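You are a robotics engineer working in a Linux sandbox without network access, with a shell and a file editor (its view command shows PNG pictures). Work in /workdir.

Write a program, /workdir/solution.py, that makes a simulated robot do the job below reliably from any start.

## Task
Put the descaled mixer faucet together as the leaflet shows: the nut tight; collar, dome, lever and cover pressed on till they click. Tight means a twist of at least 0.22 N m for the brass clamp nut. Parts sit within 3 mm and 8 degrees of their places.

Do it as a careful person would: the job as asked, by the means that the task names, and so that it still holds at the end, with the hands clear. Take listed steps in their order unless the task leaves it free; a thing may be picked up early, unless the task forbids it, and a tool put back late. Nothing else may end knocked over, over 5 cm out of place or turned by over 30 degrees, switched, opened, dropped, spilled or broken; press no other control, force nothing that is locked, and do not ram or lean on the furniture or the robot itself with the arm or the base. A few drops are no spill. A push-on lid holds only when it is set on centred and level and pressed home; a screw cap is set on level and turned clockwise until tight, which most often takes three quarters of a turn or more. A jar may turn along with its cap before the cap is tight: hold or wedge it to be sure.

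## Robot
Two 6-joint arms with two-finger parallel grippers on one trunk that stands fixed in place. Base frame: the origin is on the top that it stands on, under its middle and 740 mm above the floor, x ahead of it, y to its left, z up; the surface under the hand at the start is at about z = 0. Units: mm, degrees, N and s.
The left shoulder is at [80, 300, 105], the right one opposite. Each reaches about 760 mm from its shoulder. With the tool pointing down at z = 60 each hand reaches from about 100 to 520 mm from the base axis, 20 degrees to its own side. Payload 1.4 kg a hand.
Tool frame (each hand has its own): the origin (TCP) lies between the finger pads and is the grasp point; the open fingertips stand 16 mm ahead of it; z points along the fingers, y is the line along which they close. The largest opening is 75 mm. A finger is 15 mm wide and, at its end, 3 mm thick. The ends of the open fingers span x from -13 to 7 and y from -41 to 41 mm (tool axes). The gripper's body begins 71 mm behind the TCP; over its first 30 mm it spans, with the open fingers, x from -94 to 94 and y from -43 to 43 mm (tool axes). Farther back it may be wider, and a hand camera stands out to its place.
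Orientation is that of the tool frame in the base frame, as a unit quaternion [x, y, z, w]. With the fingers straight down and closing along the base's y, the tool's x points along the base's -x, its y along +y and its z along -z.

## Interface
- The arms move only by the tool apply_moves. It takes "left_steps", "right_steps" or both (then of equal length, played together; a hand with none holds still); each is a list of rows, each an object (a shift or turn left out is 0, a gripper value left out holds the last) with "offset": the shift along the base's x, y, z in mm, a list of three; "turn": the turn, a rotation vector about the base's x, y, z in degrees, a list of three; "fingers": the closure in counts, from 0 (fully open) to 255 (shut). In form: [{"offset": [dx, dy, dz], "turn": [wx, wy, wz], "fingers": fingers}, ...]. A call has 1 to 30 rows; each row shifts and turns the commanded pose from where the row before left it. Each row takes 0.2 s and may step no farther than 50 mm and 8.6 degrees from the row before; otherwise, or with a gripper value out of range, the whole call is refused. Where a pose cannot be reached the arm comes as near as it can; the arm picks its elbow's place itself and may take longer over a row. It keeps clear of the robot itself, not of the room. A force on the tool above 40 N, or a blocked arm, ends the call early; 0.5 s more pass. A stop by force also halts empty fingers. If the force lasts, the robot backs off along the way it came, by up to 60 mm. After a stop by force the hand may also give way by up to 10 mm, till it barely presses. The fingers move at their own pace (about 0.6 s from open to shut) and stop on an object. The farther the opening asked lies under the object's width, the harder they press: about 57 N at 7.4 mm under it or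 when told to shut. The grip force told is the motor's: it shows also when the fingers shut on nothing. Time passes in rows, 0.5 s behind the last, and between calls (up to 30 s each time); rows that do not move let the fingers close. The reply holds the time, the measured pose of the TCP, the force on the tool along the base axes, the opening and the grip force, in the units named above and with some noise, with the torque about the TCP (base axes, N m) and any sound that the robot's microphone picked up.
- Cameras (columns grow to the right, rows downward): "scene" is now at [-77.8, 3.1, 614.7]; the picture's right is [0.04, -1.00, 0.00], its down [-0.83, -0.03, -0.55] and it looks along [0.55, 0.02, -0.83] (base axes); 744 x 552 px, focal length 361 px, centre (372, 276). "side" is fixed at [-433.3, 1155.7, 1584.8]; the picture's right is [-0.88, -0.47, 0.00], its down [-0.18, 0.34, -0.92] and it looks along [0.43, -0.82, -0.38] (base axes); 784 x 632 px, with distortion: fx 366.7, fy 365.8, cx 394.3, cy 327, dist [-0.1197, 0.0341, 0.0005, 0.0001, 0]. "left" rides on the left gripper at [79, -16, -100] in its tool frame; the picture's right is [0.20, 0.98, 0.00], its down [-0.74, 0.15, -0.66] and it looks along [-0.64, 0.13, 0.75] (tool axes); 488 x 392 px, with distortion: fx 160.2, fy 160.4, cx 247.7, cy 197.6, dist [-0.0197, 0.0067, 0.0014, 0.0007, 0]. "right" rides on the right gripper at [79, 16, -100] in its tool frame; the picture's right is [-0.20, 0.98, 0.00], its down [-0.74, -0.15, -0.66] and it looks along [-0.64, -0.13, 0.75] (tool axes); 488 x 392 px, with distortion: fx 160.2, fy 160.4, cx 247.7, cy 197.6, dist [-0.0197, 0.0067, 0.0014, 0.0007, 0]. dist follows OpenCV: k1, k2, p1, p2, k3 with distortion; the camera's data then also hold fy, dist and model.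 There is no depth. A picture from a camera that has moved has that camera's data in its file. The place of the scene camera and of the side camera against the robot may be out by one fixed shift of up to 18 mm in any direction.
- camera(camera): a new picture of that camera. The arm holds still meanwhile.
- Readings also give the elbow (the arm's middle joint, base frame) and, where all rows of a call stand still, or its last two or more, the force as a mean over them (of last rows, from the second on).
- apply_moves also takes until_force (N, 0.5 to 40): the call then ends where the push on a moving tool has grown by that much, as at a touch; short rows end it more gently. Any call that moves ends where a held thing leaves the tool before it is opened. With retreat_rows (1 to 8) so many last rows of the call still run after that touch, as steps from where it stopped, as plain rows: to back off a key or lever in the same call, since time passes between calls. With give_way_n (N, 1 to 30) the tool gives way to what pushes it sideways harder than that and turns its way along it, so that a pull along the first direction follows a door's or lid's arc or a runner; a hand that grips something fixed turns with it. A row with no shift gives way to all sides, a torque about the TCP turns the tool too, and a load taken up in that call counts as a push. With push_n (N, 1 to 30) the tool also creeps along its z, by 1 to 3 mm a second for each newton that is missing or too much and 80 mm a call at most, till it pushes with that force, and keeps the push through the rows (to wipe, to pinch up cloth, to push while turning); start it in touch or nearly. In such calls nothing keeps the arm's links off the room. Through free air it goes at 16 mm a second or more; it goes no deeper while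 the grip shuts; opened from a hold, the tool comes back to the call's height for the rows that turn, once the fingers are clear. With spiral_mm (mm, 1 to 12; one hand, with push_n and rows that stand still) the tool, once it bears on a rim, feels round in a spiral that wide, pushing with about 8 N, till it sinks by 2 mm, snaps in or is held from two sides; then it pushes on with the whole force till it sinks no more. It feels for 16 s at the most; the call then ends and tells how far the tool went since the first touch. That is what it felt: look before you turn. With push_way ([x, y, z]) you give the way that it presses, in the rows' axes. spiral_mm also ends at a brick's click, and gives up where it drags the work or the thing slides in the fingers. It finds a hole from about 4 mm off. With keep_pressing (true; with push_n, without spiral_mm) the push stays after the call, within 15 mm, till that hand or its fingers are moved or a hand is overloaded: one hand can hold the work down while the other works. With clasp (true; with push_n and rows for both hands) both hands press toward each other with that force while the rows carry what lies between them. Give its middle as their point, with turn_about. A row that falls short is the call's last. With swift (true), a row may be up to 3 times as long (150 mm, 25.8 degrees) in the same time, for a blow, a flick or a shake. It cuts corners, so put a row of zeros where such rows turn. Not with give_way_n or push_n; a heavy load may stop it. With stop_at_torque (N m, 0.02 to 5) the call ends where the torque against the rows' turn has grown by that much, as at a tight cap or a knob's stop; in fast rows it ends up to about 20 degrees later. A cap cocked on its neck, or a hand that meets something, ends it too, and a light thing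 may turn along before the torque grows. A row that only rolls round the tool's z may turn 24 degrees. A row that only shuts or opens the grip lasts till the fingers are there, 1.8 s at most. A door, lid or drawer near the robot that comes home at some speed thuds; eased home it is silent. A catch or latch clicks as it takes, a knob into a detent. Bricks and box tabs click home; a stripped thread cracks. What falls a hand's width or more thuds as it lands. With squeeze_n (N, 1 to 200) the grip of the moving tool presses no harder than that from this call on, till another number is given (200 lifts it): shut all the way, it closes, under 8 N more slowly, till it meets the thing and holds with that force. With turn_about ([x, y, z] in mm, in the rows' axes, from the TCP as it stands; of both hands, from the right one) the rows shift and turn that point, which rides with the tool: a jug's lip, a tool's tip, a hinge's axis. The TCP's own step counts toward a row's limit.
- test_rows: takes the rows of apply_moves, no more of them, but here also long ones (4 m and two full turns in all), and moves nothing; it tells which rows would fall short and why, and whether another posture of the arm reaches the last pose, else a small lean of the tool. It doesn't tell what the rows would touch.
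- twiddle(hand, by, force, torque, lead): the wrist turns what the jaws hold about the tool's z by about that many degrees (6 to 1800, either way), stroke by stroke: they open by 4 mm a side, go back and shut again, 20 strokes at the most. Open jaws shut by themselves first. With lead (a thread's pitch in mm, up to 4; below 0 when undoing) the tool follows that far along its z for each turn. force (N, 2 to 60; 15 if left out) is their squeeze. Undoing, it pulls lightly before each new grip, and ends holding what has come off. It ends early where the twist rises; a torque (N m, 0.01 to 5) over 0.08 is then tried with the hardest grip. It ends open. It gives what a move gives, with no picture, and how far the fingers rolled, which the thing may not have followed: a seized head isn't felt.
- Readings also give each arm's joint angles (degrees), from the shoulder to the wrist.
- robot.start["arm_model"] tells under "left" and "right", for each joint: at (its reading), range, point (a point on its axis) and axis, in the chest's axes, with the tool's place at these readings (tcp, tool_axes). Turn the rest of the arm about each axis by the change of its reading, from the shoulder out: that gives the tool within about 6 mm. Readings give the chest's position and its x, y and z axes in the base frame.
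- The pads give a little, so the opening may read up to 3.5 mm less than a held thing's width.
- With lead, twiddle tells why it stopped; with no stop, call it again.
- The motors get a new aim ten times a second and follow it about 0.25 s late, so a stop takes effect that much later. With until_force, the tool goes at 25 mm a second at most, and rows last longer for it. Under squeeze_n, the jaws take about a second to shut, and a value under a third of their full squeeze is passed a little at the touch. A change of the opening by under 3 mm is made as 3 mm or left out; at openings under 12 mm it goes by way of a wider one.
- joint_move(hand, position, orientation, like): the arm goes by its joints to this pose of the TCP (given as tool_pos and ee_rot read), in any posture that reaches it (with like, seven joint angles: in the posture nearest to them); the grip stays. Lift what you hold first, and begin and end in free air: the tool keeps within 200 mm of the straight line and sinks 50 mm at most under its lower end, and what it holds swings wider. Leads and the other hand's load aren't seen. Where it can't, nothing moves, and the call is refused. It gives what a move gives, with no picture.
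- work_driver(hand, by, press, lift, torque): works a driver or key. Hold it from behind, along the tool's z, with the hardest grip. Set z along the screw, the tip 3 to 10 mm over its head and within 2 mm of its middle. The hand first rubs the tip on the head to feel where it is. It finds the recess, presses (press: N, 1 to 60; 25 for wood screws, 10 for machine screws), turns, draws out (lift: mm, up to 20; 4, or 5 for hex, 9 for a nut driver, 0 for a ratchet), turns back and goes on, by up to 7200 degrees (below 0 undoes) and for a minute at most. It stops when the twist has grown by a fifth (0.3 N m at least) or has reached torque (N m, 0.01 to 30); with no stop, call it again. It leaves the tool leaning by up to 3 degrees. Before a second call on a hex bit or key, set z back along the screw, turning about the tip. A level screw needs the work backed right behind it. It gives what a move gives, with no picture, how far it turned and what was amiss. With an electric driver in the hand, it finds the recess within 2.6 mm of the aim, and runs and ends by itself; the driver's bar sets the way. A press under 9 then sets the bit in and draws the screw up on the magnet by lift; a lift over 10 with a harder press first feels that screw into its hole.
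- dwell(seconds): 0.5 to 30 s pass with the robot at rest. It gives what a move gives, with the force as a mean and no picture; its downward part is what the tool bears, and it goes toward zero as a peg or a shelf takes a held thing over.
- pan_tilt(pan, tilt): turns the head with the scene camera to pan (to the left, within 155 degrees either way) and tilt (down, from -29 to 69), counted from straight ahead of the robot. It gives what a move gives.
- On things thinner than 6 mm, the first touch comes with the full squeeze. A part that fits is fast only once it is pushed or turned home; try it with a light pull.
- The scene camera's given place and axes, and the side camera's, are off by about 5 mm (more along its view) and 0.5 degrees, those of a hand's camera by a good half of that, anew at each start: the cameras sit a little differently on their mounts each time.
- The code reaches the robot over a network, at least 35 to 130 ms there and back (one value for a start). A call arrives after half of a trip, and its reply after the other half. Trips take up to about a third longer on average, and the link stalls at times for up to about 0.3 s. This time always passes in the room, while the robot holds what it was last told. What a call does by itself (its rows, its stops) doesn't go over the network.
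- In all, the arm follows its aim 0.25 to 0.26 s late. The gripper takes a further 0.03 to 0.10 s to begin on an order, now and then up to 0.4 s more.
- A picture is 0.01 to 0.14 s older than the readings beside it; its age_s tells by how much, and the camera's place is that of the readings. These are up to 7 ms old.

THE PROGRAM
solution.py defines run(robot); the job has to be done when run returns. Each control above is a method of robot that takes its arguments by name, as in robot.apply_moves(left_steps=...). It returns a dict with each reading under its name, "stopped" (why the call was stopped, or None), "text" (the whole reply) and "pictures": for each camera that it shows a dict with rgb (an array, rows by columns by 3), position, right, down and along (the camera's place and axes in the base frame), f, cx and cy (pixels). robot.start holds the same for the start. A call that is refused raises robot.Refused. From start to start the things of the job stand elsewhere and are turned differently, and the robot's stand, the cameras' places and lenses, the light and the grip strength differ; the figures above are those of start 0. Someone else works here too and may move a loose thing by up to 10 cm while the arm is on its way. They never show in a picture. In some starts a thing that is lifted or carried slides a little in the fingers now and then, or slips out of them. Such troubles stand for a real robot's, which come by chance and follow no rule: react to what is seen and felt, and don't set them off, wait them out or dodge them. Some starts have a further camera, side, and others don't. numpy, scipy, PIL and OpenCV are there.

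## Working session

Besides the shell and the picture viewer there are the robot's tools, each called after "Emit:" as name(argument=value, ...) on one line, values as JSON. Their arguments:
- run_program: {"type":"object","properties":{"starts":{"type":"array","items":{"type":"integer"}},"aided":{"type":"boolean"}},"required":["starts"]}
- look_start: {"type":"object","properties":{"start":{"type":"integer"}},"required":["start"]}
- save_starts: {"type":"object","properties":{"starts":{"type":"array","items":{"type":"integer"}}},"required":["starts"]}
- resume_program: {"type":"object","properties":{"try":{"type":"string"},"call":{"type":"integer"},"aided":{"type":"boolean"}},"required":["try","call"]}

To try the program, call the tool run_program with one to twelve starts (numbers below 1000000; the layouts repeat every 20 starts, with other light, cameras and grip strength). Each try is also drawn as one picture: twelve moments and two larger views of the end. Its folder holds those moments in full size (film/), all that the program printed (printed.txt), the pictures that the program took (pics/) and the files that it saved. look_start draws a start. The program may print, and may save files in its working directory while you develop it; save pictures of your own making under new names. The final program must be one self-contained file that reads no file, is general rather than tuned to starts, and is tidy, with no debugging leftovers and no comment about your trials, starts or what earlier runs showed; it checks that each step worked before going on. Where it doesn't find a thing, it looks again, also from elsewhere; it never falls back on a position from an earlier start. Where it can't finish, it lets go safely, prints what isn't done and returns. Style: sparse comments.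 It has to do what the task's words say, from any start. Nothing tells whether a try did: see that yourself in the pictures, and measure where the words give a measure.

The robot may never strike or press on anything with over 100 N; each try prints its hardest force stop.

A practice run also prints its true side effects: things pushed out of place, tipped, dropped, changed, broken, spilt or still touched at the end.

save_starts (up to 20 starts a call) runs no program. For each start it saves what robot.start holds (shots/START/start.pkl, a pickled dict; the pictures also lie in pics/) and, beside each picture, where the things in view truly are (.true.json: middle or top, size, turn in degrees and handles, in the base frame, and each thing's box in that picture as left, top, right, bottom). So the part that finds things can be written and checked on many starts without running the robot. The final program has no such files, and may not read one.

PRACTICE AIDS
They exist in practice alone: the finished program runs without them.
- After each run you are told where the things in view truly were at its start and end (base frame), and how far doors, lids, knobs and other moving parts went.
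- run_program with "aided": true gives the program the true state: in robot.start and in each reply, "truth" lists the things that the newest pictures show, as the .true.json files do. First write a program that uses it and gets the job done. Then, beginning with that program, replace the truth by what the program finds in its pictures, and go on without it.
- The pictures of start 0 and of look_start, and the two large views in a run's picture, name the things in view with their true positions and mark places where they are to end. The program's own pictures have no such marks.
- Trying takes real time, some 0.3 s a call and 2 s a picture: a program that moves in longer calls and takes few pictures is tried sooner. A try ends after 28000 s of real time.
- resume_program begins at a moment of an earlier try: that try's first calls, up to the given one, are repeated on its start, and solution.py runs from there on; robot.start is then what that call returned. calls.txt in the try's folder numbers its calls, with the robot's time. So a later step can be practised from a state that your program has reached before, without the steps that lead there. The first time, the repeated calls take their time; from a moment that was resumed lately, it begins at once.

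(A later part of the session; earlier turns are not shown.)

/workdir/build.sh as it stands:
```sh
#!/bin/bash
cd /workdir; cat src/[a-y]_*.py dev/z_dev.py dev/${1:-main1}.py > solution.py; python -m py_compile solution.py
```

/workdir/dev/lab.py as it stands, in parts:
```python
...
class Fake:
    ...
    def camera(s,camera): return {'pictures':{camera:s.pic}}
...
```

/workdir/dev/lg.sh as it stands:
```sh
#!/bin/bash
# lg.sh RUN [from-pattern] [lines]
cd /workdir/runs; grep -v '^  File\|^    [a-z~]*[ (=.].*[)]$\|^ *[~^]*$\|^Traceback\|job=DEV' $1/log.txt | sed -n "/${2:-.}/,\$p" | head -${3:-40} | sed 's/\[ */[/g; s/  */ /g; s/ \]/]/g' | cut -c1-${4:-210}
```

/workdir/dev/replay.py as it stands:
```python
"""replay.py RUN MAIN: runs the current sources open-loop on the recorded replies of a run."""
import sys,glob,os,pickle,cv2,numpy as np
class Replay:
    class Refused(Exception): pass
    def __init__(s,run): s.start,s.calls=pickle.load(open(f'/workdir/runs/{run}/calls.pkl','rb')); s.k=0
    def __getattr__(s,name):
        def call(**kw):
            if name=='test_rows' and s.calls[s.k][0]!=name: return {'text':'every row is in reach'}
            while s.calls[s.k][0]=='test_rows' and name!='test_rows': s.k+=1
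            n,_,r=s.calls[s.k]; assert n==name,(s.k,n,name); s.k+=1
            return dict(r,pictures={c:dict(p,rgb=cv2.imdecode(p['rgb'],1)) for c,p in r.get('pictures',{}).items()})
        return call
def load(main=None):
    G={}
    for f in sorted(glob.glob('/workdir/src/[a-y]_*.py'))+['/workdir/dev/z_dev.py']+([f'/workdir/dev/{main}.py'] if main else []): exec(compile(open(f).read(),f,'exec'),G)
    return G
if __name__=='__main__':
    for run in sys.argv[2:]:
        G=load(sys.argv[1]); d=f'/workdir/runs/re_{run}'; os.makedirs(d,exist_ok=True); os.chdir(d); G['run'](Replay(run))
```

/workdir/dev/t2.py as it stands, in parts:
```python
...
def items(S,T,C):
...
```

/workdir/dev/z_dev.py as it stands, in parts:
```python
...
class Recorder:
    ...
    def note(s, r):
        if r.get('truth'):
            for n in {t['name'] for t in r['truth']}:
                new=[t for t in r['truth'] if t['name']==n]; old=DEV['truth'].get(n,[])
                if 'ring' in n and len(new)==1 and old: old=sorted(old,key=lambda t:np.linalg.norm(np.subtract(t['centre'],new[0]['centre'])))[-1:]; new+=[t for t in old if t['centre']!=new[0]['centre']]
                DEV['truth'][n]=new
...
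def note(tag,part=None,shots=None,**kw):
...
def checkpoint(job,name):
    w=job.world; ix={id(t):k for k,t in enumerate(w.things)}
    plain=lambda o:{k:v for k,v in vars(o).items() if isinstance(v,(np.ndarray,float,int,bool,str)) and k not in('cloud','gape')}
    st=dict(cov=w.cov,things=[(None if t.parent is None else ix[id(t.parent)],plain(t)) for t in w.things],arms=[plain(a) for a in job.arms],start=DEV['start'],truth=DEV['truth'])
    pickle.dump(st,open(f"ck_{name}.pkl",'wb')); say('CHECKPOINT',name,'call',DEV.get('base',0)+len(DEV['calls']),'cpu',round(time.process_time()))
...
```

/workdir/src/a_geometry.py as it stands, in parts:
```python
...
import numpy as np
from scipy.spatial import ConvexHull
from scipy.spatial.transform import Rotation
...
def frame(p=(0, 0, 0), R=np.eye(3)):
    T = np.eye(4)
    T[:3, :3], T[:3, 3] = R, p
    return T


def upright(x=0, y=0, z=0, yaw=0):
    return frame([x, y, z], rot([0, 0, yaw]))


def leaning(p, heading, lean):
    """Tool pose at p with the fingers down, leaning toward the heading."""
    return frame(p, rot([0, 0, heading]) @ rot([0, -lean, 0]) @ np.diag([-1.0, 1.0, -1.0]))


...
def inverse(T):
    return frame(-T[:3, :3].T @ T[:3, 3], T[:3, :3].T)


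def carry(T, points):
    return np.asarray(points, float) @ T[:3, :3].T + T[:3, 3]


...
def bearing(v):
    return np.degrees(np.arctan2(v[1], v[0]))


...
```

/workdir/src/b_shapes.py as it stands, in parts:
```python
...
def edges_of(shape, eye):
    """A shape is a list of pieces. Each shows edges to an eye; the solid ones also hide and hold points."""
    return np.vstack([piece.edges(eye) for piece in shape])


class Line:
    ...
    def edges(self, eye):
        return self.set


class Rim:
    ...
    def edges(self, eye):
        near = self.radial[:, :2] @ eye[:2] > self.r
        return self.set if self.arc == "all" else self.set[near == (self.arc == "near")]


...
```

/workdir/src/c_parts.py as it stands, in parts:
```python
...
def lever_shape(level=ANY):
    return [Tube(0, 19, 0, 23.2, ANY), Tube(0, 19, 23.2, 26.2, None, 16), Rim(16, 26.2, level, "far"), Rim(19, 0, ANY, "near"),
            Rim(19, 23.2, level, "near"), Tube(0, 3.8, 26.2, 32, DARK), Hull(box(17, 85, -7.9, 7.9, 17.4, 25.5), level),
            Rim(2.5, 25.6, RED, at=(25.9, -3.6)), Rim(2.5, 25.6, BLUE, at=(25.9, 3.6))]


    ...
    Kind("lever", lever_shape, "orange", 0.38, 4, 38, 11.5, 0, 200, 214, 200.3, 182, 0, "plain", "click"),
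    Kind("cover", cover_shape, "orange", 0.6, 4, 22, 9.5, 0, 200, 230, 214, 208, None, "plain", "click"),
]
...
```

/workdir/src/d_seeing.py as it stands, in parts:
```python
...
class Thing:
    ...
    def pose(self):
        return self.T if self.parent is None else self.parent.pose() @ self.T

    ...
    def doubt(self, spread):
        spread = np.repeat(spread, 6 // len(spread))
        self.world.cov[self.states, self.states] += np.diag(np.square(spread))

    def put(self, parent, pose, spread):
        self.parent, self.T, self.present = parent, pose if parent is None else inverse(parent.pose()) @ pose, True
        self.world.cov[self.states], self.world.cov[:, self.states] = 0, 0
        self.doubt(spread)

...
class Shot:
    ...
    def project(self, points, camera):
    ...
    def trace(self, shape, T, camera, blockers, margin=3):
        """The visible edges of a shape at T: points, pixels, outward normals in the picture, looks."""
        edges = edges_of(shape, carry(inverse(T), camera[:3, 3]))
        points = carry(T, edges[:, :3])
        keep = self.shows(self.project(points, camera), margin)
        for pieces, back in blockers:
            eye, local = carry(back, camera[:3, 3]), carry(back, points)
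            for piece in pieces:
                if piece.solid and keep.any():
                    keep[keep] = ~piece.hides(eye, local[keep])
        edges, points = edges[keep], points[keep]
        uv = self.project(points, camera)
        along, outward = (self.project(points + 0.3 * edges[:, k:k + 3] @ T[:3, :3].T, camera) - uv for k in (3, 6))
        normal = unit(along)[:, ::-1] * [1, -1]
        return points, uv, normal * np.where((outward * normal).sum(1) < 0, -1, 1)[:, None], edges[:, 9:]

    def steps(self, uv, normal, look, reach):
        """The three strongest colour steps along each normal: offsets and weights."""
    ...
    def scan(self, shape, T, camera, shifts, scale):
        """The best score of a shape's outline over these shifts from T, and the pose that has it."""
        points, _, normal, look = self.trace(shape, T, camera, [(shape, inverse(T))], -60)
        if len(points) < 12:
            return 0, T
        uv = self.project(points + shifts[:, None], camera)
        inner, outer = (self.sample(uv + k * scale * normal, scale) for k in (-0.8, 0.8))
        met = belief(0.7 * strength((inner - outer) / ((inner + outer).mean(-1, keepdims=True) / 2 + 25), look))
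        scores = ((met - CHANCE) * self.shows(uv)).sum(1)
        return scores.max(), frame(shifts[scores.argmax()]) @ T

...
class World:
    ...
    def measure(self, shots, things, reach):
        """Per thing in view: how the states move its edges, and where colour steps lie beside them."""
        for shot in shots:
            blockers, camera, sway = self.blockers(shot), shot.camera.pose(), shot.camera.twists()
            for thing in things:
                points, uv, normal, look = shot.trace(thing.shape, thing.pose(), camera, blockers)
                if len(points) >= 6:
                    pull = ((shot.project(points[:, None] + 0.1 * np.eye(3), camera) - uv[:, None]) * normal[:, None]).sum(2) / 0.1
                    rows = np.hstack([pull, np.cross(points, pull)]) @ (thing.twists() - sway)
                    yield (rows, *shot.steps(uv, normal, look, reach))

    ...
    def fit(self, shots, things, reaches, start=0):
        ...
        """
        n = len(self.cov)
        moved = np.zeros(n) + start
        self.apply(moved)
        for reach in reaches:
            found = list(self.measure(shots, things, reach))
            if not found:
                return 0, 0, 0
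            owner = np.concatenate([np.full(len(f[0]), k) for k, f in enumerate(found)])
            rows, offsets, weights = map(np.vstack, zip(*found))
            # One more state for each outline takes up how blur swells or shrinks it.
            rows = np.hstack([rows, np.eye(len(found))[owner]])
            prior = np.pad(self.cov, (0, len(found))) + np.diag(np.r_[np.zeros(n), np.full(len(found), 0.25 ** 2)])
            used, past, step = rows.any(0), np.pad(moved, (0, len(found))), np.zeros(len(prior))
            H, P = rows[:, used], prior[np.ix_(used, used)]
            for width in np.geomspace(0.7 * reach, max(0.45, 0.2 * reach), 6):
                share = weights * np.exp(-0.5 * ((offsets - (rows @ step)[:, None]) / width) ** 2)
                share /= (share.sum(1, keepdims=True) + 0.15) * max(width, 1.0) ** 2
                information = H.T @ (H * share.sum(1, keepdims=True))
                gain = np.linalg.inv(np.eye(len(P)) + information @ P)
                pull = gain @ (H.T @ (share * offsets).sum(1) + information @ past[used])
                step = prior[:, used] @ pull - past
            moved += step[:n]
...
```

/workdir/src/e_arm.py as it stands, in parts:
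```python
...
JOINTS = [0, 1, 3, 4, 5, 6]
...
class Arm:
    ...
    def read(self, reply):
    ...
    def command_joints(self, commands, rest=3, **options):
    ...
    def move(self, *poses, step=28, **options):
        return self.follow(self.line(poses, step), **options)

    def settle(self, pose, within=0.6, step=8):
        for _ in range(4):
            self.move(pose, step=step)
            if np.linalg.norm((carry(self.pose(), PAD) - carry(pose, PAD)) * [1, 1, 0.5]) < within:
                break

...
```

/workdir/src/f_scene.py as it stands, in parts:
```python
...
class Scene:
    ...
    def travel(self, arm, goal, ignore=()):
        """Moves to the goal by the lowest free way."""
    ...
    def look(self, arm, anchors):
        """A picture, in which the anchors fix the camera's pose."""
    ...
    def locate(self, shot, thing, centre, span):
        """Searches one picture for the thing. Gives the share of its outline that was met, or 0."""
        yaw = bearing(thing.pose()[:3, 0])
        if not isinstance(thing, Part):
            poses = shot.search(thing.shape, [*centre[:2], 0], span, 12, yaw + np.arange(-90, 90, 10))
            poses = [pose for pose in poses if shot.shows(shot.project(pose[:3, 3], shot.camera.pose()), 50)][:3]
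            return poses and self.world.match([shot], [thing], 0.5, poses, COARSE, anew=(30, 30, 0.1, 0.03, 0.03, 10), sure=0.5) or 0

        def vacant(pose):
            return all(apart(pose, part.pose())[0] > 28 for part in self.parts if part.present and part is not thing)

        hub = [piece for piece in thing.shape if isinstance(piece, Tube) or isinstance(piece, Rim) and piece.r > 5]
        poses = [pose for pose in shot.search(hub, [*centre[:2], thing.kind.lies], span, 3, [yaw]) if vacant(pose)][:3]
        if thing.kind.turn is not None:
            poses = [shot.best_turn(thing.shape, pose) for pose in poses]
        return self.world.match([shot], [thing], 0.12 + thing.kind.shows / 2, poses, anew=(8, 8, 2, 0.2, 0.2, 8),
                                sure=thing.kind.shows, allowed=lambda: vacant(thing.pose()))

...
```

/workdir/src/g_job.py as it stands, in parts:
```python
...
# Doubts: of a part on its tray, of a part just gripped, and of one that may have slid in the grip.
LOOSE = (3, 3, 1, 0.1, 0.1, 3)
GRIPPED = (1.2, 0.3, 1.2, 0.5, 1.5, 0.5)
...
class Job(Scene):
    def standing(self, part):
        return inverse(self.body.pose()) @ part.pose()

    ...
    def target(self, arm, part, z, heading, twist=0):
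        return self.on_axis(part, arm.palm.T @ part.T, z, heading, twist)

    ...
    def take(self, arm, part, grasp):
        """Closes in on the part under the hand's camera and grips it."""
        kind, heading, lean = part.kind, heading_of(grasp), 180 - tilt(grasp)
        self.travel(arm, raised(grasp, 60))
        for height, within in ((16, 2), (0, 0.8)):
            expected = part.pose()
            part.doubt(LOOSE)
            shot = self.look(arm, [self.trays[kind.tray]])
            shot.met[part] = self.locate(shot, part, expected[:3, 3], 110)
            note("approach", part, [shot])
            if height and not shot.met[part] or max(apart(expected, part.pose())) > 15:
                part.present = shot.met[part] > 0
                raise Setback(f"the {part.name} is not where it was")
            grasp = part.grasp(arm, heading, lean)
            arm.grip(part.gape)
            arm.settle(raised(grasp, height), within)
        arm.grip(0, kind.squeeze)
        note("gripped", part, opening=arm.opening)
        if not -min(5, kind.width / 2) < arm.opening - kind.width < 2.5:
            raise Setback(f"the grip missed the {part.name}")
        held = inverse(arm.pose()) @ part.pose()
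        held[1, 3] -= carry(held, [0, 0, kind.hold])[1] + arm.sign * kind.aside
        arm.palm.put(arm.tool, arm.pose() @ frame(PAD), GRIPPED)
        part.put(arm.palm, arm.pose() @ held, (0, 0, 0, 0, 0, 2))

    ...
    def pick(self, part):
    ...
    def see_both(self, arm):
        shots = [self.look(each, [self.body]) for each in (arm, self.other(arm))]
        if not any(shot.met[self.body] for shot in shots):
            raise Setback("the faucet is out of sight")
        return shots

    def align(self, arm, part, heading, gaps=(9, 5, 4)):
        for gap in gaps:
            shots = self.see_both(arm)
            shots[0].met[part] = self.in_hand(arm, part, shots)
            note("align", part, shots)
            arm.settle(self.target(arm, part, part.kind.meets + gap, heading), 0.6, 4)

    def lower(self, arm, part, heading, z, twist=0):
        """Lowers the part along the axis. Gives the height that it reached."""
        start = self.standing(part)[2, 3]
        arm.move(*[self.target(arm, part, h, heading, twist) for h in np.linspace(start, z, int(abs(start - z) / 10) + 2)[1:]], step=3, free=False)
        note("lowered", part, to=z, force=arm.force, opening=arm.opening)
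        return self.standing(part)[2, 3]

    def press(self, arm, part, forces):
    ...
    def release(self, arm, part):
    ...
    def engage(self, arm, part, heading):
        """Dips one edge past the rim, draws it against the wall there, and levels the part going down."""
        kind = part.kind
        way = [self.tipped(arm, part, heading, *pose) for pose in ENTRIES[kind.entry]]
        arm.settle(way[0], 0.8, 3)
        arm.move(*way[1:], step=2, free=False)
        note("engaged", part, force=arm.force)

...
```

View /tmp/a.png

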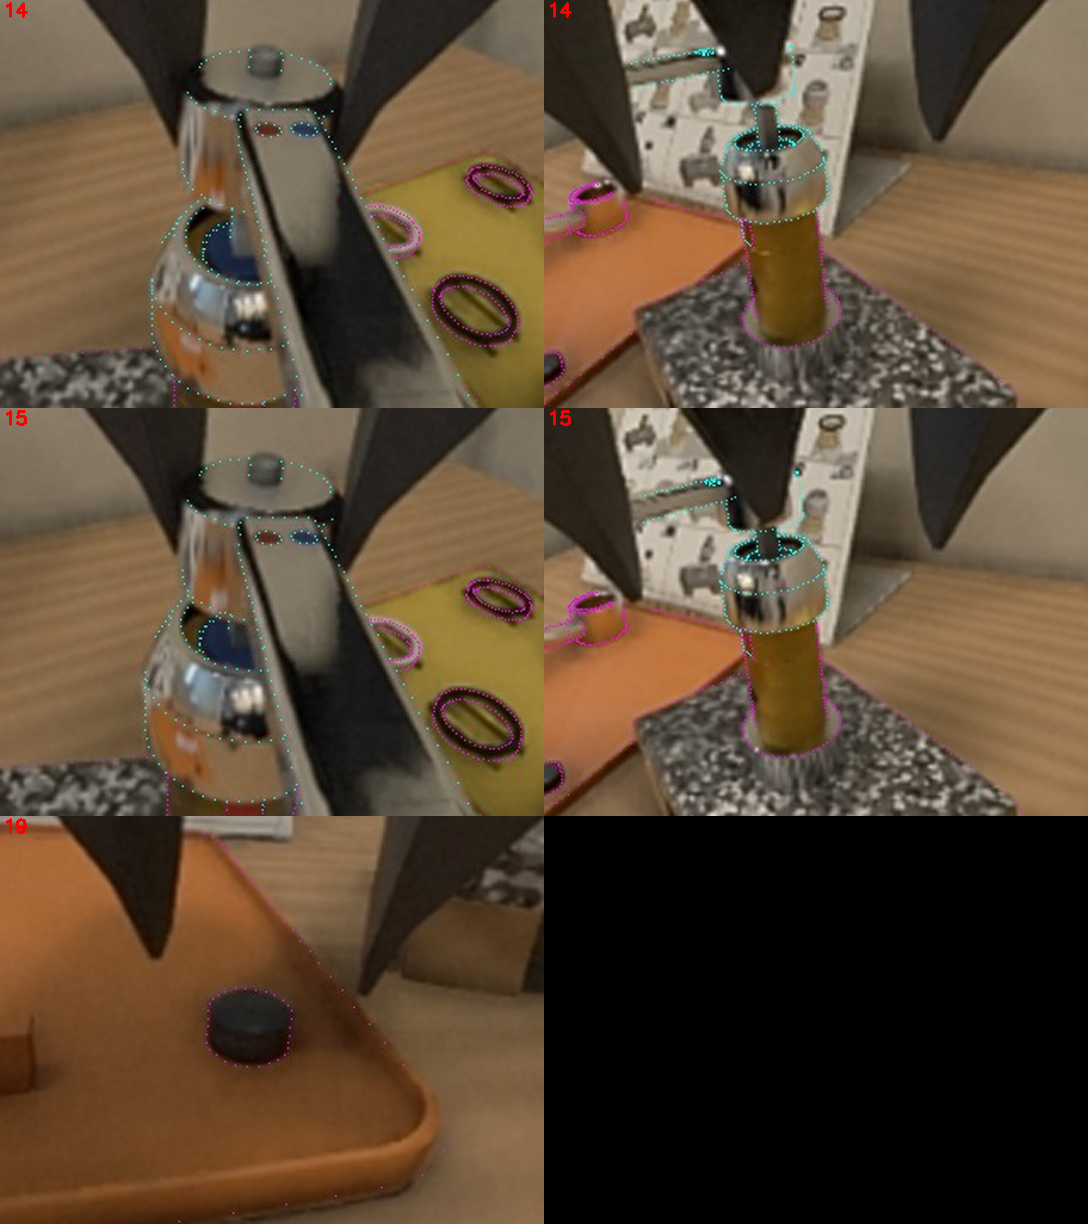

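```bash
cd /workdir/dev; grep 'gripped cove' ../runs/023_start0/log.txt; cat > dbg2.py <<'E'
"""dbg2.py MAIN RUN out.pkl : replays and stores each noted shot with camera pose, part estimate, truth and body."""
import sys,os,pickle,numpy as np
from replay import *
G=load(sys.argv[1]); run=sys.argv[2]; D=G['DEV']; note=G['note']; out=[]
def spy(tag,part=None,shots=None,**kw):
    note(tag,part,shots,**kw); job=D['job']
    if part is not None and shots:
        t=G['true_of'](part); b=D['truth']['faucet body'][0]; tray=D['truth'][part.kind.tray+' tray'][0]
        for x in shots: out.append(dict(n=D['n'],tag=tag,name=part.name,rgb=x.rgb,f=x.f,centre=x.centre,dist=x.dist,cam=x.camera.pose(),est=part.pose(),true=G['truth_pose'](t),tilt=t['tilt'],body=job.body.pose(),tbody=G['truth_pose'](b),tray=job.trays[part.kind.tray].pose(),ttray=G['truth_pose'](tray),tool=x.camera.parent.pose()))
G['note']=spy
d=f'/workdir/runs/re_{run}'; os.makedirs(d,exist_ok=True); os.chdir(d); G['run'](Replay(run)); pickle.dump(out,open(sys.argv[3],'wb'))
E
export OMP_NUM_THREADS=1 OPENBLAS_NUM_THREADS=1; python dbg2.py main2 023_start0 /tmp/s23.pkl >/dev/null
cat > ov.py <<'E'
import sys,pickle,cv2,numpy as np
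from replay import load
G=load(); globals().update(G)
def shot_of(e):
    s=Shot.__new__(Shot); s.rgb,s.f,s.centre,s.dist,s.blurred=e['rgb'],e['f'],e['centre'],e['dist'],{}; return s
def truly(e):
    near=np.linalg.norm(e['true'][:2,3]-e['tbody'][:2,3])<40
    if near: return e['body']@inverse(e['tbody'])@e['true']
    return frame([*(e['tray'][:2,3]-e['ttray'][:2,3]),0])@e['true']
def tile(e,shape,T,half=42,sc=6,z=15):
    s=shot_of(e); c=s.project(carry(T,[0,0,z]),e['cam']).round().astype(int); x0,y0=c-half
    im=cv2.copyMakeBorder((255*(e['rgb']/255.)**.8).astype(np.uint8),99,99,99,99,0)[y0+99:y0+99+2*half,x0+99:x0+99+2*half]
    im=cv2.resize(im,None,fx=sc,fy=sc,interpolation=cv2.INTER_CUBIC)
    for u in np.round((s.trace(shape,T,e['cam'],[(shape,inverse(T))])[1]-[x0,y0]+.5)*sc-.5).astype(int): cv2.circle(im,(int(u[0]),int(u[1])),1,(0,255,0),-1)
    return im[::-1,::-1,::-1]
def sheet(ts,cols=3):
    ts=ts+[ts[0]*0]*(-len(ts)%cols); cv2.imwrite('/tmp/a.png',np.vstack([np.hstack(ts[k:k+cols]) for k in range(0,len(ts),cols)]))
E
python - <<'E'
from ov import *
S=pickle.load(open('/tmp/s23.pkl','rb')); L=[e for e in S if 'lever' in e['name']]
print([(e['n'],e['tag']) for e in L])
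sheet([tile(e,lever_shape(),truly(e),half=h,sc=420//(2*h)) for e,h in zip([L[k] for k in (0,1,3,5,4,6)],(30,42,42,42,21,21))])
E
```

```text
[437] gripped cove at [283.3 188.8   3.6] t0.0 y-180.0 opening=0.0
[(10, 'approach'), (11, 'approach'), (12, 'lifted'), (13, 'align'), (13, 'align'), (14, 'align'), (14, 'align'), (15, 'on'), (15, 'on'), (16, 'pressed'), (16, 'pressed'), (17, 'released'), (17, 'released')]
```

View /tmp/a.png

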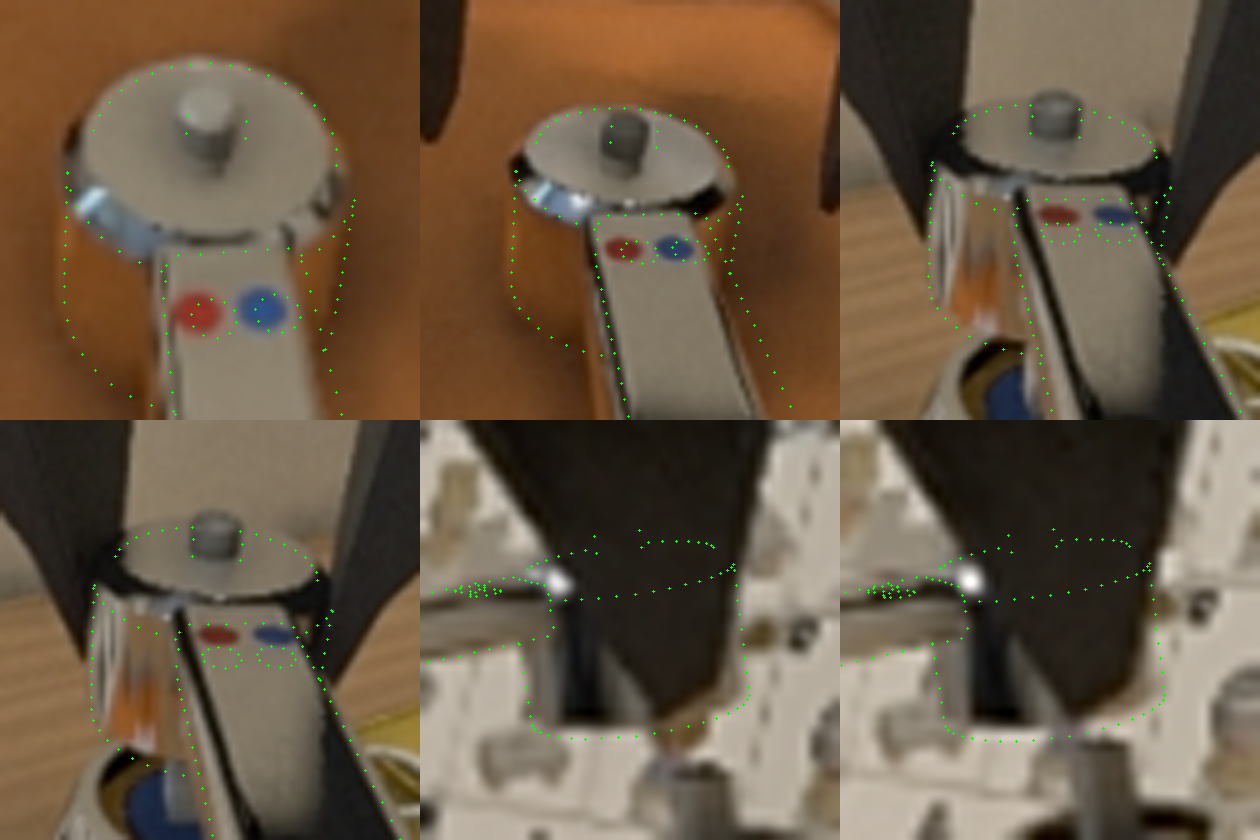

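```bash
cd /workdir; python - <<'E'
p='src/b_shapes.py'; s=open(p).read()
s=s.replace('''    return np.vstack([piece.edges(eye) for piece in shape])''','''    return np.vstack([np.pad(piece.edges(eye), ((0, 0), (0, 1)), constant_values=k) for k, piece in enumerate(shape)])''')
open(p,'w').write(s)
p='src/d_seeing.py'; s=open(p).read()
s=s.replace('points, pixels, outward normals in the picture, looks."""','points, pixels, outward normals in the picture, looks, pieces."""')
s=s.replace("[:, None], edges[:, 9:]\n","[:, None], edges[:, 9:12], edges[:, 12]\n")
s=s.replace("points, _, normal, look = self.trace(","points, _, normal, look, _ = self.trace(")
s=s.replace("points, uv, normal, look = shot.trace(","points, uv, normal, look, pieces = shot.trace(")
s=s.replace("""                    yield (rows, *shot.steps(uv, normal, look, reach))""","""                    # Blur swells or shrinks the whole outline, and each piece may differ a little from its model.
                    swell = (pieces[:, None] == np.unique(pieces)) * np.linalg.norm(pull, axis=1, keepdims=True)
                    yield (rows, *shot.steps(uv, normal, look, reach), 0.25 * np.c_[np.ones(len(uv)), swell])""")
s=s.replace("""            owner = np.concatenate([np.full(len(f[0]), k) for k, f in enumerate(found)])
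            rows, offsets, weights = map(np.vstack, zip(*found))
            # One more state for each outline takes up how blur swells or shrinks it.
            rows = np.hstack([rows, np.eye(len(found))[owner]])
            prior = np.pad(self.cov, (0, len(found))) + np.diag(np.r_[np.zeros(n), np.full(len(found), 0.25 ** 2)])
            used, past, step = rows.any(0), np.pad(moved, (0, len(found))), np.zeros(len(prior))
""","""            rows, offsets, weights, swells = zip(*found)
            offsets, weights, swells = np.vstack(offsets), np.vstack(weights), block_diag(*swells)
            rows, prior = np.hstack([np.vstack(rows), swells]), block_diag(self.cov, np.eye(swells.shape[1]))
            used, past, step = rows.any(0), np.pad(moved, (0, swells.shape[1])), np.zeros(len(prior))
""")
open(p,'w').write(s)
p='src/a_geometry.py'; s=open(p).read()
s=s.replace("from scipy.spatial import","from scipy.linalg import block_diag\nfrom scipy.spatial import",1)
open(p,'w').write(s)
p='src/f_scene.py'; s=open(p).read()
s=s.replace("anew=(8, 8, 2, 0.2, 0.2, 8)","anew=(8, 8, 0.3, 0.2, 0.2, 8)")
open(p,'w').write(s)
p='src/g_job.py'; s=open(p).read()
s=s.replace("""        for height, within in ((16, 2), (0, 0.8)):
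            expected = part.pose()
            part.doubt(LOOSE)
""","""        part.put(None, upright(*part.pose()[:2, 3], kind.lies, bearing(part.pose()[:3, 0])), LOOSE)
        for height, within in ((16, 2), (0, 0.8)):
            expected = part.pose()
""").replace("LOOSE = (3, 3, 1, 0.1, 0.1, 3)","LOOSE = (4, 4, 0.3, 0.1, 0.1, 3)")
open(p,'w').write(s)
E
cd dev; export OMP_NUM_THREADS=1 OPENBLAS_NUM_THREADS=1; python dbg2.py main2 023_start0 /tmp/s23.pkl >/dev/null; ./lg.sh re_023_start0 . 90 190 | grep TRUE | sed 's/opening=.*//'
```

```text
[325] released nut on [0.1 -0.1 149.1] t0.1 y27.8 TRUE [0 0 149] t0 y77 | body.68 cart.60 nut.72 | body.73 #1
[332] approach dome at [451.4 203.7 4.1] t0.0 y180.0 TRUE [451 210 4] t0 y-180 | oran.73 dome.50 #2
[335] approach dome at [451.3 203.7 4.1] t0.0 y180.0 TRUE [451 210 4] t0 y-180 | oran.76 dome.48 #3
[341] lifted dome at [453.3 202.8 60.6] t1.7 y-180.0 palm [0 0 0][0 1 0] TRUE [453 208 59] t1 y-180 | dome.72 #4 
[345] align dome on [0.5 2.2 212.6] t1.2 y-7.3 palm [0 0 0][0 1 0] TRUE [0 2 211] t2 y-8 | body.66 nut.76 dome.59 | body.76 nut.54 #5
[351] align dome on [-0.9 1.1 179.3] t0.2 y-7.3 palm [0 0 0][0 1 0] TRUE [-1 2 178] t1 y-9 | body.64 nut.57 dome.73 | body.78 nut.71 #6
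[362] on dome on [-0.1 -0.1 150.3] t0.4 y-7.4 palm [0 0 0][1 1 0] TRUE [0 0 149] t2 y-9 | body.70 nut.38 | body.77 nut.40 #7
[368] pressed dome on [0.7 0.1 148.5] t0.3 y-7.6 palm [0 0 0][1 1 0] TRUE [1 0 148] t2 y-9 | body.71 nut.39 | body.77 #8 snap=True
[373] released dome on [-0. -0.1 148.4] t0.0 y-7.4 TRUE [0 0 148] t0 y-9 | body.67 nut.67 dome.67 | body.77 nut.49 #9
[380] approach leve at [343.8 251.4 4.] t0.0 y178.6 TRUE [341 255 4] t0 y-180 | oran.74 leve.71 #10
```

```bash
cd /workdir/dev; python - <<'E'
s=open('replay.py').read()
a=s.index("    def __getattr__"); b=s.index("def load")
s=s[:a]+'''    def __getattr__(s,name):
        kind=lambda n,kw:(n,'fingers' in str(kw),tuple(k for k in kw if 'steps' in k),kw.get('camera'))
        def call(**kw):
            if name=='test_rows':
                if s.calls[s.k][0]!=name: return {'text':'every row is in reach'}
            else:
                while s.calls[s.k][0]=='test_rows': s.k+=1
                want=kind(name,kw)
                if kind(*s.calls[s.k][:2])!=want:
                    if name=='apply_moves' and not want[1]: return s.last
                    while kind(*s.calls[s.k][:2])!=want: s.k+=1
            n,_,r=s.calls[s.k]; s.k+=1
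            r=dict(r,pictures={c:dict(p,rgb=cv2.imdecode(p['rgb'],1)) for c,p in r.get('pictures',{}).items()})
            if 'left_tool_pos' in r: s.last=r
            return r
        return call
'''+s[b:]
open('replay.py','w').write(s)
E
export OMP_NUM_THREADS=1 OPENBLAS_NUM_THREADS=1; python dbg2.py main2 023_start0 /tmp/s23.pkl >/dev/null; ./lg.sh re_023_start0 'plan leve' 90 190 | grep 'TRUE\|Error' | sed 's/opening=.*//'
```

```text
[380] approach leve at [343.8 251.4 4.] t0.0 y178.6 TRUE [341 255 4] t0 y-180 | oran.74 leve.71 #10
[386] approach leve at [343.7 251.5 3.9] t0.0 y178.6 TRUE [341 255 4] t0 y-180 | oran.62 leve.68 #11
[394] lifted leve at [346.5 251.6 70.] t1.6 y-179.8 palm [0 0 0][0 -1 0] TRUE [343 256 69] t0 y-179 | leve.61 #12 
[398] align leve on [6.6 -5.9 213.] t0.2 y0.4 palm [0 0 0][0 -1 0] TRUE [7 -6 212] t2 y-0 | body.63 dome.62 leve.59 | body.72 dome.56 #13
[404] align leve on [7.1 -1.9 209.6] t0.5 y0.4 palm [0 0 0][0 -1 0] TRUE [7 -1 208] t2 y-0 | body.62 dome.60 leve.57 | body.75 dome.57 #14
[417] on leve on [4.2 -0.7 200.1] t1.2 y0.3 palm [0 0 0][0 -1 0] TRUE [5 0 200] t0 y-0 | body.64 dome.64 | body.72 dome.59 #15
[426] pressed leve on [4.5 -0.3 199.5] t0.4 y0.1 palm [0 0 0][0 -1 0] TRUE [5 0 199] t1 y-1 | body.57 dome.56 | body.73 dome.59 #16 snap=False
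[431] released leve on [-0. 0. 199.5] t0.0 y0.2 TRUE [157 73 0] t0 y-162 | body.66 dome.65 leve.00 | body.72 dome.61 #17
[435] approach cove at [280.6 188.9 4.] t0.0 y-180.0 TRUE [278 192 4] t0 y-180 | oran.61 cove.93 #18
[438] approach cove at [281.2 189.1 4.1] t0.0 y-180.0 TRUE [278 192 4] t0 y-180 | oran.75 cove.85 #19
```

```bash
cd /workdir; sed -i 's/0.6, 4, 22, 9.5,/0.6, 4, 22, 7.5,/' src/c_parts.py
cat > dev/main2.py <<'E'
RESUME=('023_start0/ck_8.pkl',373)
def down(job,arm,p,heading,lo):
    z=job.standing(p)[2,3]
    while z>lo:
        z-=3
        if job.lower(arm,p,heading,z)>z+5: break
    note('on',p,job.see_both(arm))
    snap=job.press(arm,p,(5,10,15,20,25)); note('pressed',p,job.see_both(arm),snap=str(snap))
    p.kind=p.kind._replace(seat=job.standing(p)[2,3]); job.release(arm,p)
def main(job):
    p=job.parts[9]; arm,heading=job.pick(p); job.travel(arm,job.target(arm,p,p.kind.hover,heading)); job.align(arm,p,heading,(12,6)); checkpoint(job,'9a')
    for off in ((1.5,0),(-1.5,0),(0,1.5),(0,-1.5),(3,0),(0,-3),(0,0),(0,0),(1,1),(-1,-1)):
        at=lambda z:frame(job.body.pose()[:3,:3]@[*off,0])@job.target(arm,p,z,heading)
        arm.settle(at(203.5),0.5,3); note('over',p,off=off); arm.move(at(194),step=2,free=False); note('poke',p,[job.look(arm,[job.body])])
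        if job.standing(p)[2,3]<197.5 and off[0]==off[1]: break
        arm.move(at(205),step=3,free=False)
    down(job,arm,p,heading,170); checkpoint(job,9)
    p=job.parts[10]; arm,heading=job.pick(p); job.travel(arm,job.target(arm,p,p.kind.hover,heading)); job.align(arm,p,heading,(12,6)); checkpoint(job,'10a')
    job.engage(arm,p,heading); down(job,arm,p,heading,p.kind.seat-12); checkpoint(job,10)
E
./build.sh main2
```

```text
(no output)
```

Emit:
resume_program(try="023_start0", call=373, aided=true)

```text
start 0: the program ran to its end; ended at 804 s after 151 calls; force stops 0; side effects: none; picture: runs/024_start0/film.png
truly, at the start (base frame, mm): faucet body middle [335.0, 11.0, 80.0], turned -115.0 degrees; white glide ring middle [446.0, -201.0, 15.0], turned -92.0 degrees; black seal ring middle [440.0, -341.0, 15.0], turned -92.0 degrees; swivel spout middle [370.0, 345.0, 39.0], turned -90.0 degrees; black seal ring middle [361.0, -197.0, 15.0], turned -92.0 degrees; white glide ring middle [355.0, -337.0, 15.0], turned -92.0 degrees; blue mixer cartridge middle [266.0, -269.0, 41.0], turned -2.0 degrees; chrome collar middle [274.0, -193.0, 10.0], turned -92.0 degrees; brass clamp nut middle [267.0, -343.0, 18.0], turned -92.0 degrees; chrome dome middle [451.0, 210.0, 21.0], turned -90.0 degrees; mixer lever middle [308.0, 255.0, 20.0], turned -90.0 degrees; grey screw cover middle [278.0, 192.0, 10.0], turned -90.0 degrees; orange tray middle [363.0, 280.0, 17.0], turned -90.0 degrees; yellow tray middle [358.0, -267.0, 6.0], turned -92.0 degrees; faucet leaflet middle [623.0, 303.0, 133.0], turned -92.0 degrees
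truly, at the end (base frame, mm): faucet body middle [335.0, 11.0, 80.0], turned -115.0 degrees; white glide ring middle [446.0, -201.0, 15.0], turned -92.0 degrees; black seal ring middle [441.0, -341.0, 15.0], turned -92.0 degrees; swivel spout middle [370.0, 345.0, 39.0], turned -90.0 degrees; black seal ring middle [361.0, -197.0, 15.0], turned -92.0 degrees; white glide ring middle [356.0, -337.0, 15.0], turned -92.0 degrees; blue mixer cartridge middle [334.0, 12.0, 163.0], turned -115.0 degrees; chrome collar middle [275.0, -194.0, 10.0], turned -92.0 degrees; brass clamp nut middle [335.0, 11.0, 163.0], turned -38.0 degrees; chrome dome middle [335.0, 11.0, 165.0], turned -124.0 degrees; mixer lever middle [305.0, 25.0, 199.0], turned -115.0 degrees; grey screw cover middle [333.0, 7.0, 218.0], turned -109.0 degrees; yellow tray middle [359.0, -267.0, 6.0], turned -92.0 degrees; orange tray middle [363.0, 280.0, 17.0], turned -90.0 degrees; faucet leaflet middle [623.0, 303.0, 133.0], turned -92.0 degrees
```

```bash
cd /workdir; dev/lg.sh 024_start0 'gripped leve' 90 190 | sed 's/palm.*TRUE/TRUE/; s/ on \[/ [/; s/apply_moves stopped: //; s/force=.*\]//; s/| body.*#/#/'
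```

```text
[390] gripped leve at [344.9 251.4 3.5] t0.0 y178.5 opening=36.8
[392] lifted leve at [344.3 252. 60.6] t0.9 y179.1 TRUE [338 256 62] t0 y-180 | leve.64 #3 opening=36.8
[396] align leve [0.2 -3.3 212.] t0.4 y0.3 TRUE [5 -3 214] t0 y-0 #4
[402] align leve [-0.9 -1.4 213.] t0.2 y-0.1 TRUE [4 -1 215] t0 y-0 #5
CHECKPOINT 9a call 405 cpu 9
[409] over leve [1.2 -1. 203.] t0.3 y0.2 off=[1.5 0.]
[411] poke leve [3. 1.3 198.2] t0.6 y-0.3 TRUE [8 0 199] t1 y-0 #6
[414] over leve [-1.4 0.1 203.5] t0.1 y-0.0 off=[-1.5 0.]
[416] poke leve [-0.5 2.6 198.] t0.8 y-0.6 TRUE [4 2 199] t1 y-1 #7
[421] over leve [0.4 1.5 203.3] t0.1 y0.1 off=[0. 1.5]
[423] poke leve [-0.5 1.4 198.] t0.8 y-0.0 TRUE [4 1 199] t1 y-0 #8
[428] over leve [-1.4 -1.3 209.7] t1.3 y0.1 off=[0. -1.5]
[430] poke leve [-0.8 -0.3 197.9] t1.0 y-0.3 TRUE [4 -1 198] t1 y-0 #9
[435] over leve [2.6 -1.5 201.2] t0.1 y0.4 off=[3 0]
[437] poke leve [1.6 0.6 198.2] t0.4 y-0.1 TRUE [6 -1 199] t0 y-0 #10
[441] over leve [0.4 -2.8 203.9] t0.2 y-0.0 off=[0 -3]
[443] poke leve [-0.1 -1. 198.] t0.5 y-0.0 TRUE [5 -1 199] t1 y-0 #11
[448] over leve [1.4 -0.7 200.6] t0.6 y-0.1 off=[0 0]
[450] poke leve [-1. -0.3 198.] t0.4 y-0.1 TRUE [3 -2 199] t1 y-0 #12
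[455] over leve [-0.3 -1.2 203.5] t0.1 y0.1 off=[0 0]
[457] poke leve [-2.7 1.8 196.6] t0.4 y-0.2 TRUE [2 1 197] t1 y-0 #13
[458] lowered leve [-2.8 -0.5 196.2] t0.5 y0.3 to=193.6  opening=36.8
[459] lowered leve [-2.2 1.2 195.8] t0.8 y0.1 to=190.6  opening=36.8
[461] on leve [-3.1 1.3 196.] t0.9 y0.0 TRUE [1 0 196] t1 y-0 #14
[462] pressed leve [-1.9 0.4 181.] t1.6 y0.1 n=5  limit=12.2
[463] pressed leve [-1.2 0.1 179.6] t2.0 y0.1 n=10  limit=10.5
 None | heard: snap
[464] pressed leve [0.1 -0.2 177.4] t2.5 y0.2 n=15  limit=8.3
[467] pressed leve [-3.7 0.4 180.9] t1.6 y0.4 TRUE [0 0 183] t0 y-0 #15 snap=True
[472] released leve [-0.2 -0.1 182.3] t0.3 y-0.4 TRUE [0 0 183] t0 y-0 #16
CHECKPOINT 9 call 472 cpu 16
[473] plan cove at [278.8 188.5 4.1] t0.0 y-180.0 arm=left heading=-27.0 lean=30.0 post=-47.0
[476] approach cove at [280.5 189. 4.] t0.0 y-180.0 TRUE [278 192 4] t0 y-180 | oran.62 cove.94 #17
[482] approach cove at [280.9 188.9 4.1] t0.0 y-180.0 TRUE [278 192 4] t0 y-180 | oran.72 cove.86 #18
[488] gripped cove at [280.9 188.9 4.1] t0.0 y-180.0 opening=20.8
[490] lifted cove at [283.2 187.1 65.] t0.2 y-180.0 TRUE [282 190 63] t1 y-180 | cove.65 #19 opening=20.8
[494] align cove [-0.3 -2.5 226.7] t0.4 y7.1 TRUE [0 -2 226] t0 y6 #20
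[499] align cove [-0.6 0.5 226.2] t0.2 y6.3 TRUE [0 1 225] t0 y5 #21
CHECKPOINT 10a call 503 cpu 21
[507] engaged cove [0.3 -0.9 215.5] t0.8 y6.4 
[508] lowered cove [-0.6 1.8 216.7] t0.6 y6.3 to=212.5  opening=20.8
[509] lowered cove [-0.4 0.6 215.3] t1.2 y6.4 to=209.5  opening=20.8
[511] on cove [-0.5 2.5 215.4] t1.3 y6.3 TRUE [0 3 215] t2 y5 #22
[512] pressed cove [1. 2.2 213.9] t0.9 y6.3 n=5  limit=15.9
[513] pressed cove [2.1 2.1 212.6] t0.4 y6.2 n=10  limit=13.1
[514] pressed cove [3.4 2. 211.6] t0.2 y6.2 n=15  limit=10.1
[515] pressed cove [3.9 1.8 206.5] t0.8 y6.1 n=20  limit=7.3
[516] pressed cove [3.6 1.9 203.9] t1.3 y6.1 n=25  limit=4.9
[519] pressed cove [-0.3 3. 215.2] t1.2 y6.0 TRUE [0 3 215] t1 y5 #23 snap=False
[524] released cove [-0.3 0.2 212.9] t0.1 y6.2 TRUE [0 4 209] t23 y6 #24
CHECKPOINT 10 call 524 cpu 23
wall 628 cpu 23
```

```bash
cd /workdir
cat > dev/main2.py <<'E'
def main(job):
    arm=job.arms[1]; arm.move(leaning([335,11,220],-47,30)); arm.move(leaning([335,11,235],-42,33)); rec=[]
    def go(dq,rest):
        arm.command_joints([arm.command+dq],rest=rest); rec.append((arm.command.copy(),arm.links.q.copy(),np.array(arm.reply['left_joint angles'])[JOINTS]))
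    go(np.full(6,3.),5); go(0*arm.command,5)
    w=np.array([1.1,2.6,2.3,2.4,1.5,1.4])
    for s in (-1,1):
        go(s*0.7*w,2)
        for k in range(14): go(s*np.array([.08,.12,.12,.15,.12,.12]),2)
        go(0*w,2); go(0*w,10)
    pickle.dump(rec,open('steps.pkl','wb'))
E
./build.sh main2
```

```text
(no output)
```

Emit:
run_program(starts=[0])

```text
start 0: the program ran to its end; ended at 54 s after 38 calls; force stops 0; side effects: none; picture: runs/025_start0/film.png
truly, at the start (base frame, mm): faucet body middle [335.0, 11.0, 80.0], turned -115.0 degrees; white glide ring middle [446.0, -201.0, 15.0], turned -92.0 degrees; black seal ring middle [440.0, -341.0, 15.0], turned -92.0 degrees; swivel spout middle [370.0, 345.0, 39.0], turned -90.0 degrees; black seal ring middle [361.0, -197.0, 15.0], turned -92.0 degrees; white glide ring middle [355.0, -337.0, 15.0], turned -92.0 degrees; blue mixer cartridge middle [266.0, -269.0, 41.0], turned -2.0 degrees; chrome collar middle [274.0, -193.0, 10.0], turned -92.0 degrees; brass clamp nut middle [267.0, -343.0, 18.0], turned -92.0 degrees; chrome dome middle [451.0, 210.0, 21.0], turned -90.0 degrees; mixer lever middle [308.0, 255.0, 20.0], turned -90.0 degrees; grey screw cover middle [278.0, 192.0, 10.0], turned -90.0 degrees; orange tray middle [363.0, 280.0, 17.0], turned -90.0 degrees; yellow tray middle [358.0, -267.0, 6.0], turned -92.0 degrees; faucet leaflet middle [623.0, 303.0, 133.0], turned -92.0 degrees
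truly, at the end (base frame, mm): faucet body middle [335.0, 11.0, 80.0], turned -115.0 degrees; white glide ring middle [446.0, -201.0, 15.0], turned -92.0 degrees; black seal ring middle [440.0, -341.0, 15.0], turned -92.0 degrees; swivel spout middle [370.0, 345.0, 39.0], turned -90.0 degrees; black seal ring middle [361.0, -197.0, 15.0], turned -92.0 degrees; white glide ring middle [355.0, -337.0, 15.0], turned -92.0 degrees; blue mixer cartridge middle [266.0, -269.0, 41.0], turned -2.0 degrees; chrome collar middle [274.0, -193.0, 10.0], turned -92.0 degrees; brass clamp nut middle [267.0, -343.0, 18.0], turned -92.0 degrees; chrome dome middle [451.0, 210.0, 21.0], turned -90.0 degrees; mixer lever middle [308.0, 255.0, 20.0], turned -90.0 degrees; grey screw cover middle [278.0, 192.0, 10.0], turned -90.0 degrees; yellow tray middle [358.0, -267.0, 6.0], turned -92.0 degrees; orange tray middle [363.0, 280.0, 17.0], turned -90.0 degrees; faucet leaflet middle [623.0, 303.0, 133.0], turned -92.0 degrees
```

```bash
cd /workdir; python - <<'E'
import pickle,numpy as np
np.set_printoptions(precision=2,suppress=True,linewidth=200,floatmode='fixed')
r=pickle.load(open('runs/025_start0/steps.pkl','rb')); c=np.array([x[0] for x in r]); q=np.array([x[1] for x in r])
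for j in range(6): print(j,'dq',' '.join('%d'%round(100*x) for x in np.diff(q[:,j]))); print('  lag',(c-q)[[0,1,9,12,16,18,26,29,33,35],j])
E
```

```text
0 dq 0 -19 -10 -1 -12 8 -3 -13 -2 -1 1 -4 -10 -5 -4 -3 0 -5 20 6 9 4 -3 7 2 4 -5 7 0 0 12 0 -2 4 8
  lag [ 0.41  0.41 -0.41 -0.60 -0.70 -0.66  0.18  0.41  0.64  0.51]
1 dq 5 -14 1 -9 2 2 6 -15 10 -7 -12 -7 6 4 -34 -2 -11 8 12 -12 -4 12 -6 9 -3 30 -8 5 -2 14 -6 14 26 -14 9
  lag [ 1.23  1.18 -1.31 -1.41 -1.64 -1.61  0.66  1.07  1.07  1.12]
2 dq -2 6 -6 13 -31 -59 -15 3 -22 3 -64 4 -17 -22 -7 -3 11 -25 1 21 18 -14 52 -4 11 26 66 -4 7 1 13 -3 -20 26 -6
  lag [ 0.37  0.39 -0.95 -0.74 -0.74 -0.60  0.75  0.41  0.98  0.79]
3 dq 7 -14 3 -14 13 -6 9 -12 16 -11 -16 -12 13 4 -39 -7 -9 15 4 -18 -2 17 -19 21 -8 13 -11 5 -5 19 -6 27 48 -22 13
  lag [ 1.57  1.49 -1.19 -1.25 -1.56 -1.62  1.02  1.59  1.30  1.38]
4 dq -5 -21 -2 8 -11 12 -1 -22 -5 -2 12 -10 -28 2 4 -4 5 1 13 5 -3 7 -1 1 1 14 -13 10 0 -4 31 -8 -5 7 9
  lag [ 0.80  0.85 -0.62 -0.97 -1.19 -1.24  0.28  0.66  1.00  0.84]
5 dq 2 -3 1 8 -10 8 -2 -12 -49 10 7 -13 -29 -10 9 -29 -2 6 5 -7 0 2 3 -3 2 34 5 -7 0 45 3 -3 -5 1 7
  lag [ 0.66  0.64 -0.59 -0.99 -0.88 -0.93  0.54  0.91  0.99  0.91]
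```

```bash
cd /workdir; python - <<'E'
import pickle,numpy as np
np.set_printoptions(precision=2,suppress=True,linewidth=200,floatmode='fixed')
r=pickle.load(open('runs/025_start0/steps.pkl','rb')); c=np.array([x[0] for x in r]); q=np.array([x[2] for x in r])
for j in range(6): print(j,'dq',' '.join('%d'%round(100*x) for x in np.diff(q[:,j])))
s,calls=pickle.load(open('runs/025_start0/calls.pkl','rb'))
for k in (3,4,5,6): x=calls[k][2]; print(repr(x['right_tool_pos']),repr(x['right_ee_rot']),repr(x['right_joint angles']))
print(q[5]-r[5][1],q[6]-r[6][1],q[30]-r[30][1])
s,calls=pickle.load(open('runs/024_start0/calls.pkl','rb'))
n=0
for name,kw,x in calls:
    if name=='camera' and kw['camera']=='right' and n<4: p=x['pictures']['right']; n+=1; print(list(map(float,p['position'])),list(map(float,p['along'])),[k for k in x])
E
```

```text
0 dq 0 -10 -10 -10 0 -10 0 0 0 -10 0 0 -10 -10 0 -10 0 0 20 0 10 0 10 0 0 0 10 0 0 0 10 0 10 0 0
1 dq 0 -10 0 0 0 0 0 0 0 -10 0 0 0 0 -40 0 0 -10 10 0 10 -10 10 0 0 20 0 10 0 10 0 0 20 0 0
2 dq 0 0 0 -10 -20 -50 -10 -20 0 0 -90 0 -10 -10 0 0 -10 0 0 10 0 10 40 10 0 40 50 0 0 0 10 10 0 0 10
3 dq 0 0 0 0 0 -10 10 -10 0 0 0 -10 0 0 -40 0 0 -10 10 0 0 0 0 0 0 10 0 0 0 10 10 20 30 0 0
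4 dq 0 -10 0 -10 0 0 -10 0 0 -10 10 -10 -30 10 -10 0 0 0 20 0 0 10 0 0 0 0 10 0 0 0 20 0 0 0 10
5 dq 10 -10 0 0 0 0 0 0 -50 0 0 0 -30 0 0 -30 0 0 0 0 0 0 10 0 0 30 0 0 0 40 0 0 0 0 0
[399.2, -292.1, 122.2] [0.003, 1.0, 0.008, -0.005] [0.7, 25.6, 0.0, 73.8, 81.2, 89.1, 1.1]
[399.2, -292.1, 122.2] [0.003, 1.0, 0.008, -0.005] [0.7, 25.6, 0.0, 73.8, 81.2, 89.1, 1.1]
[399.2, -292.1, 122.2] [0.003, 1.0, 0.008, -0.005] [0.7, 25.6, 0.0, 73.8, 81.2, 89.1, 1.1]
[399.2, -292.1, 122.2] [0.003, 1.0, 0.008, -0.005] [0.7, 25.6, 0.0, 73.8, 81.2, 89.1, 1.1]
[ 0.10  0.05 -0.09  0.03  0.04  0.02] [-0.07  0.02  0.00 -0.01 -0.08 -0.06] [ 0.00  0.07 -0.18  0.02  0.01 -0.01]
[120.9, -149.7, 279.3] [0.8122, 0.5525, -0.1871] ['stopped', 'text', 'taken', 'truth', 'pictures']
[121.1, -149.6, 279.6] [0.8124, 0.5524, -0.1866] ['stopped', 'text', 'taken', 'truth', 'pictures']
[121.9, -149.9, 280.9] [0.811, 0.5538, -0.1886] ['stopped', 'text', 'taken', 'truth', 'pictures']
[121.9, -149.9, 280.9] [0.8108, 0.554, -0.189] ['stopped', 'text', 'taken', 'truth', 'pictures']
```

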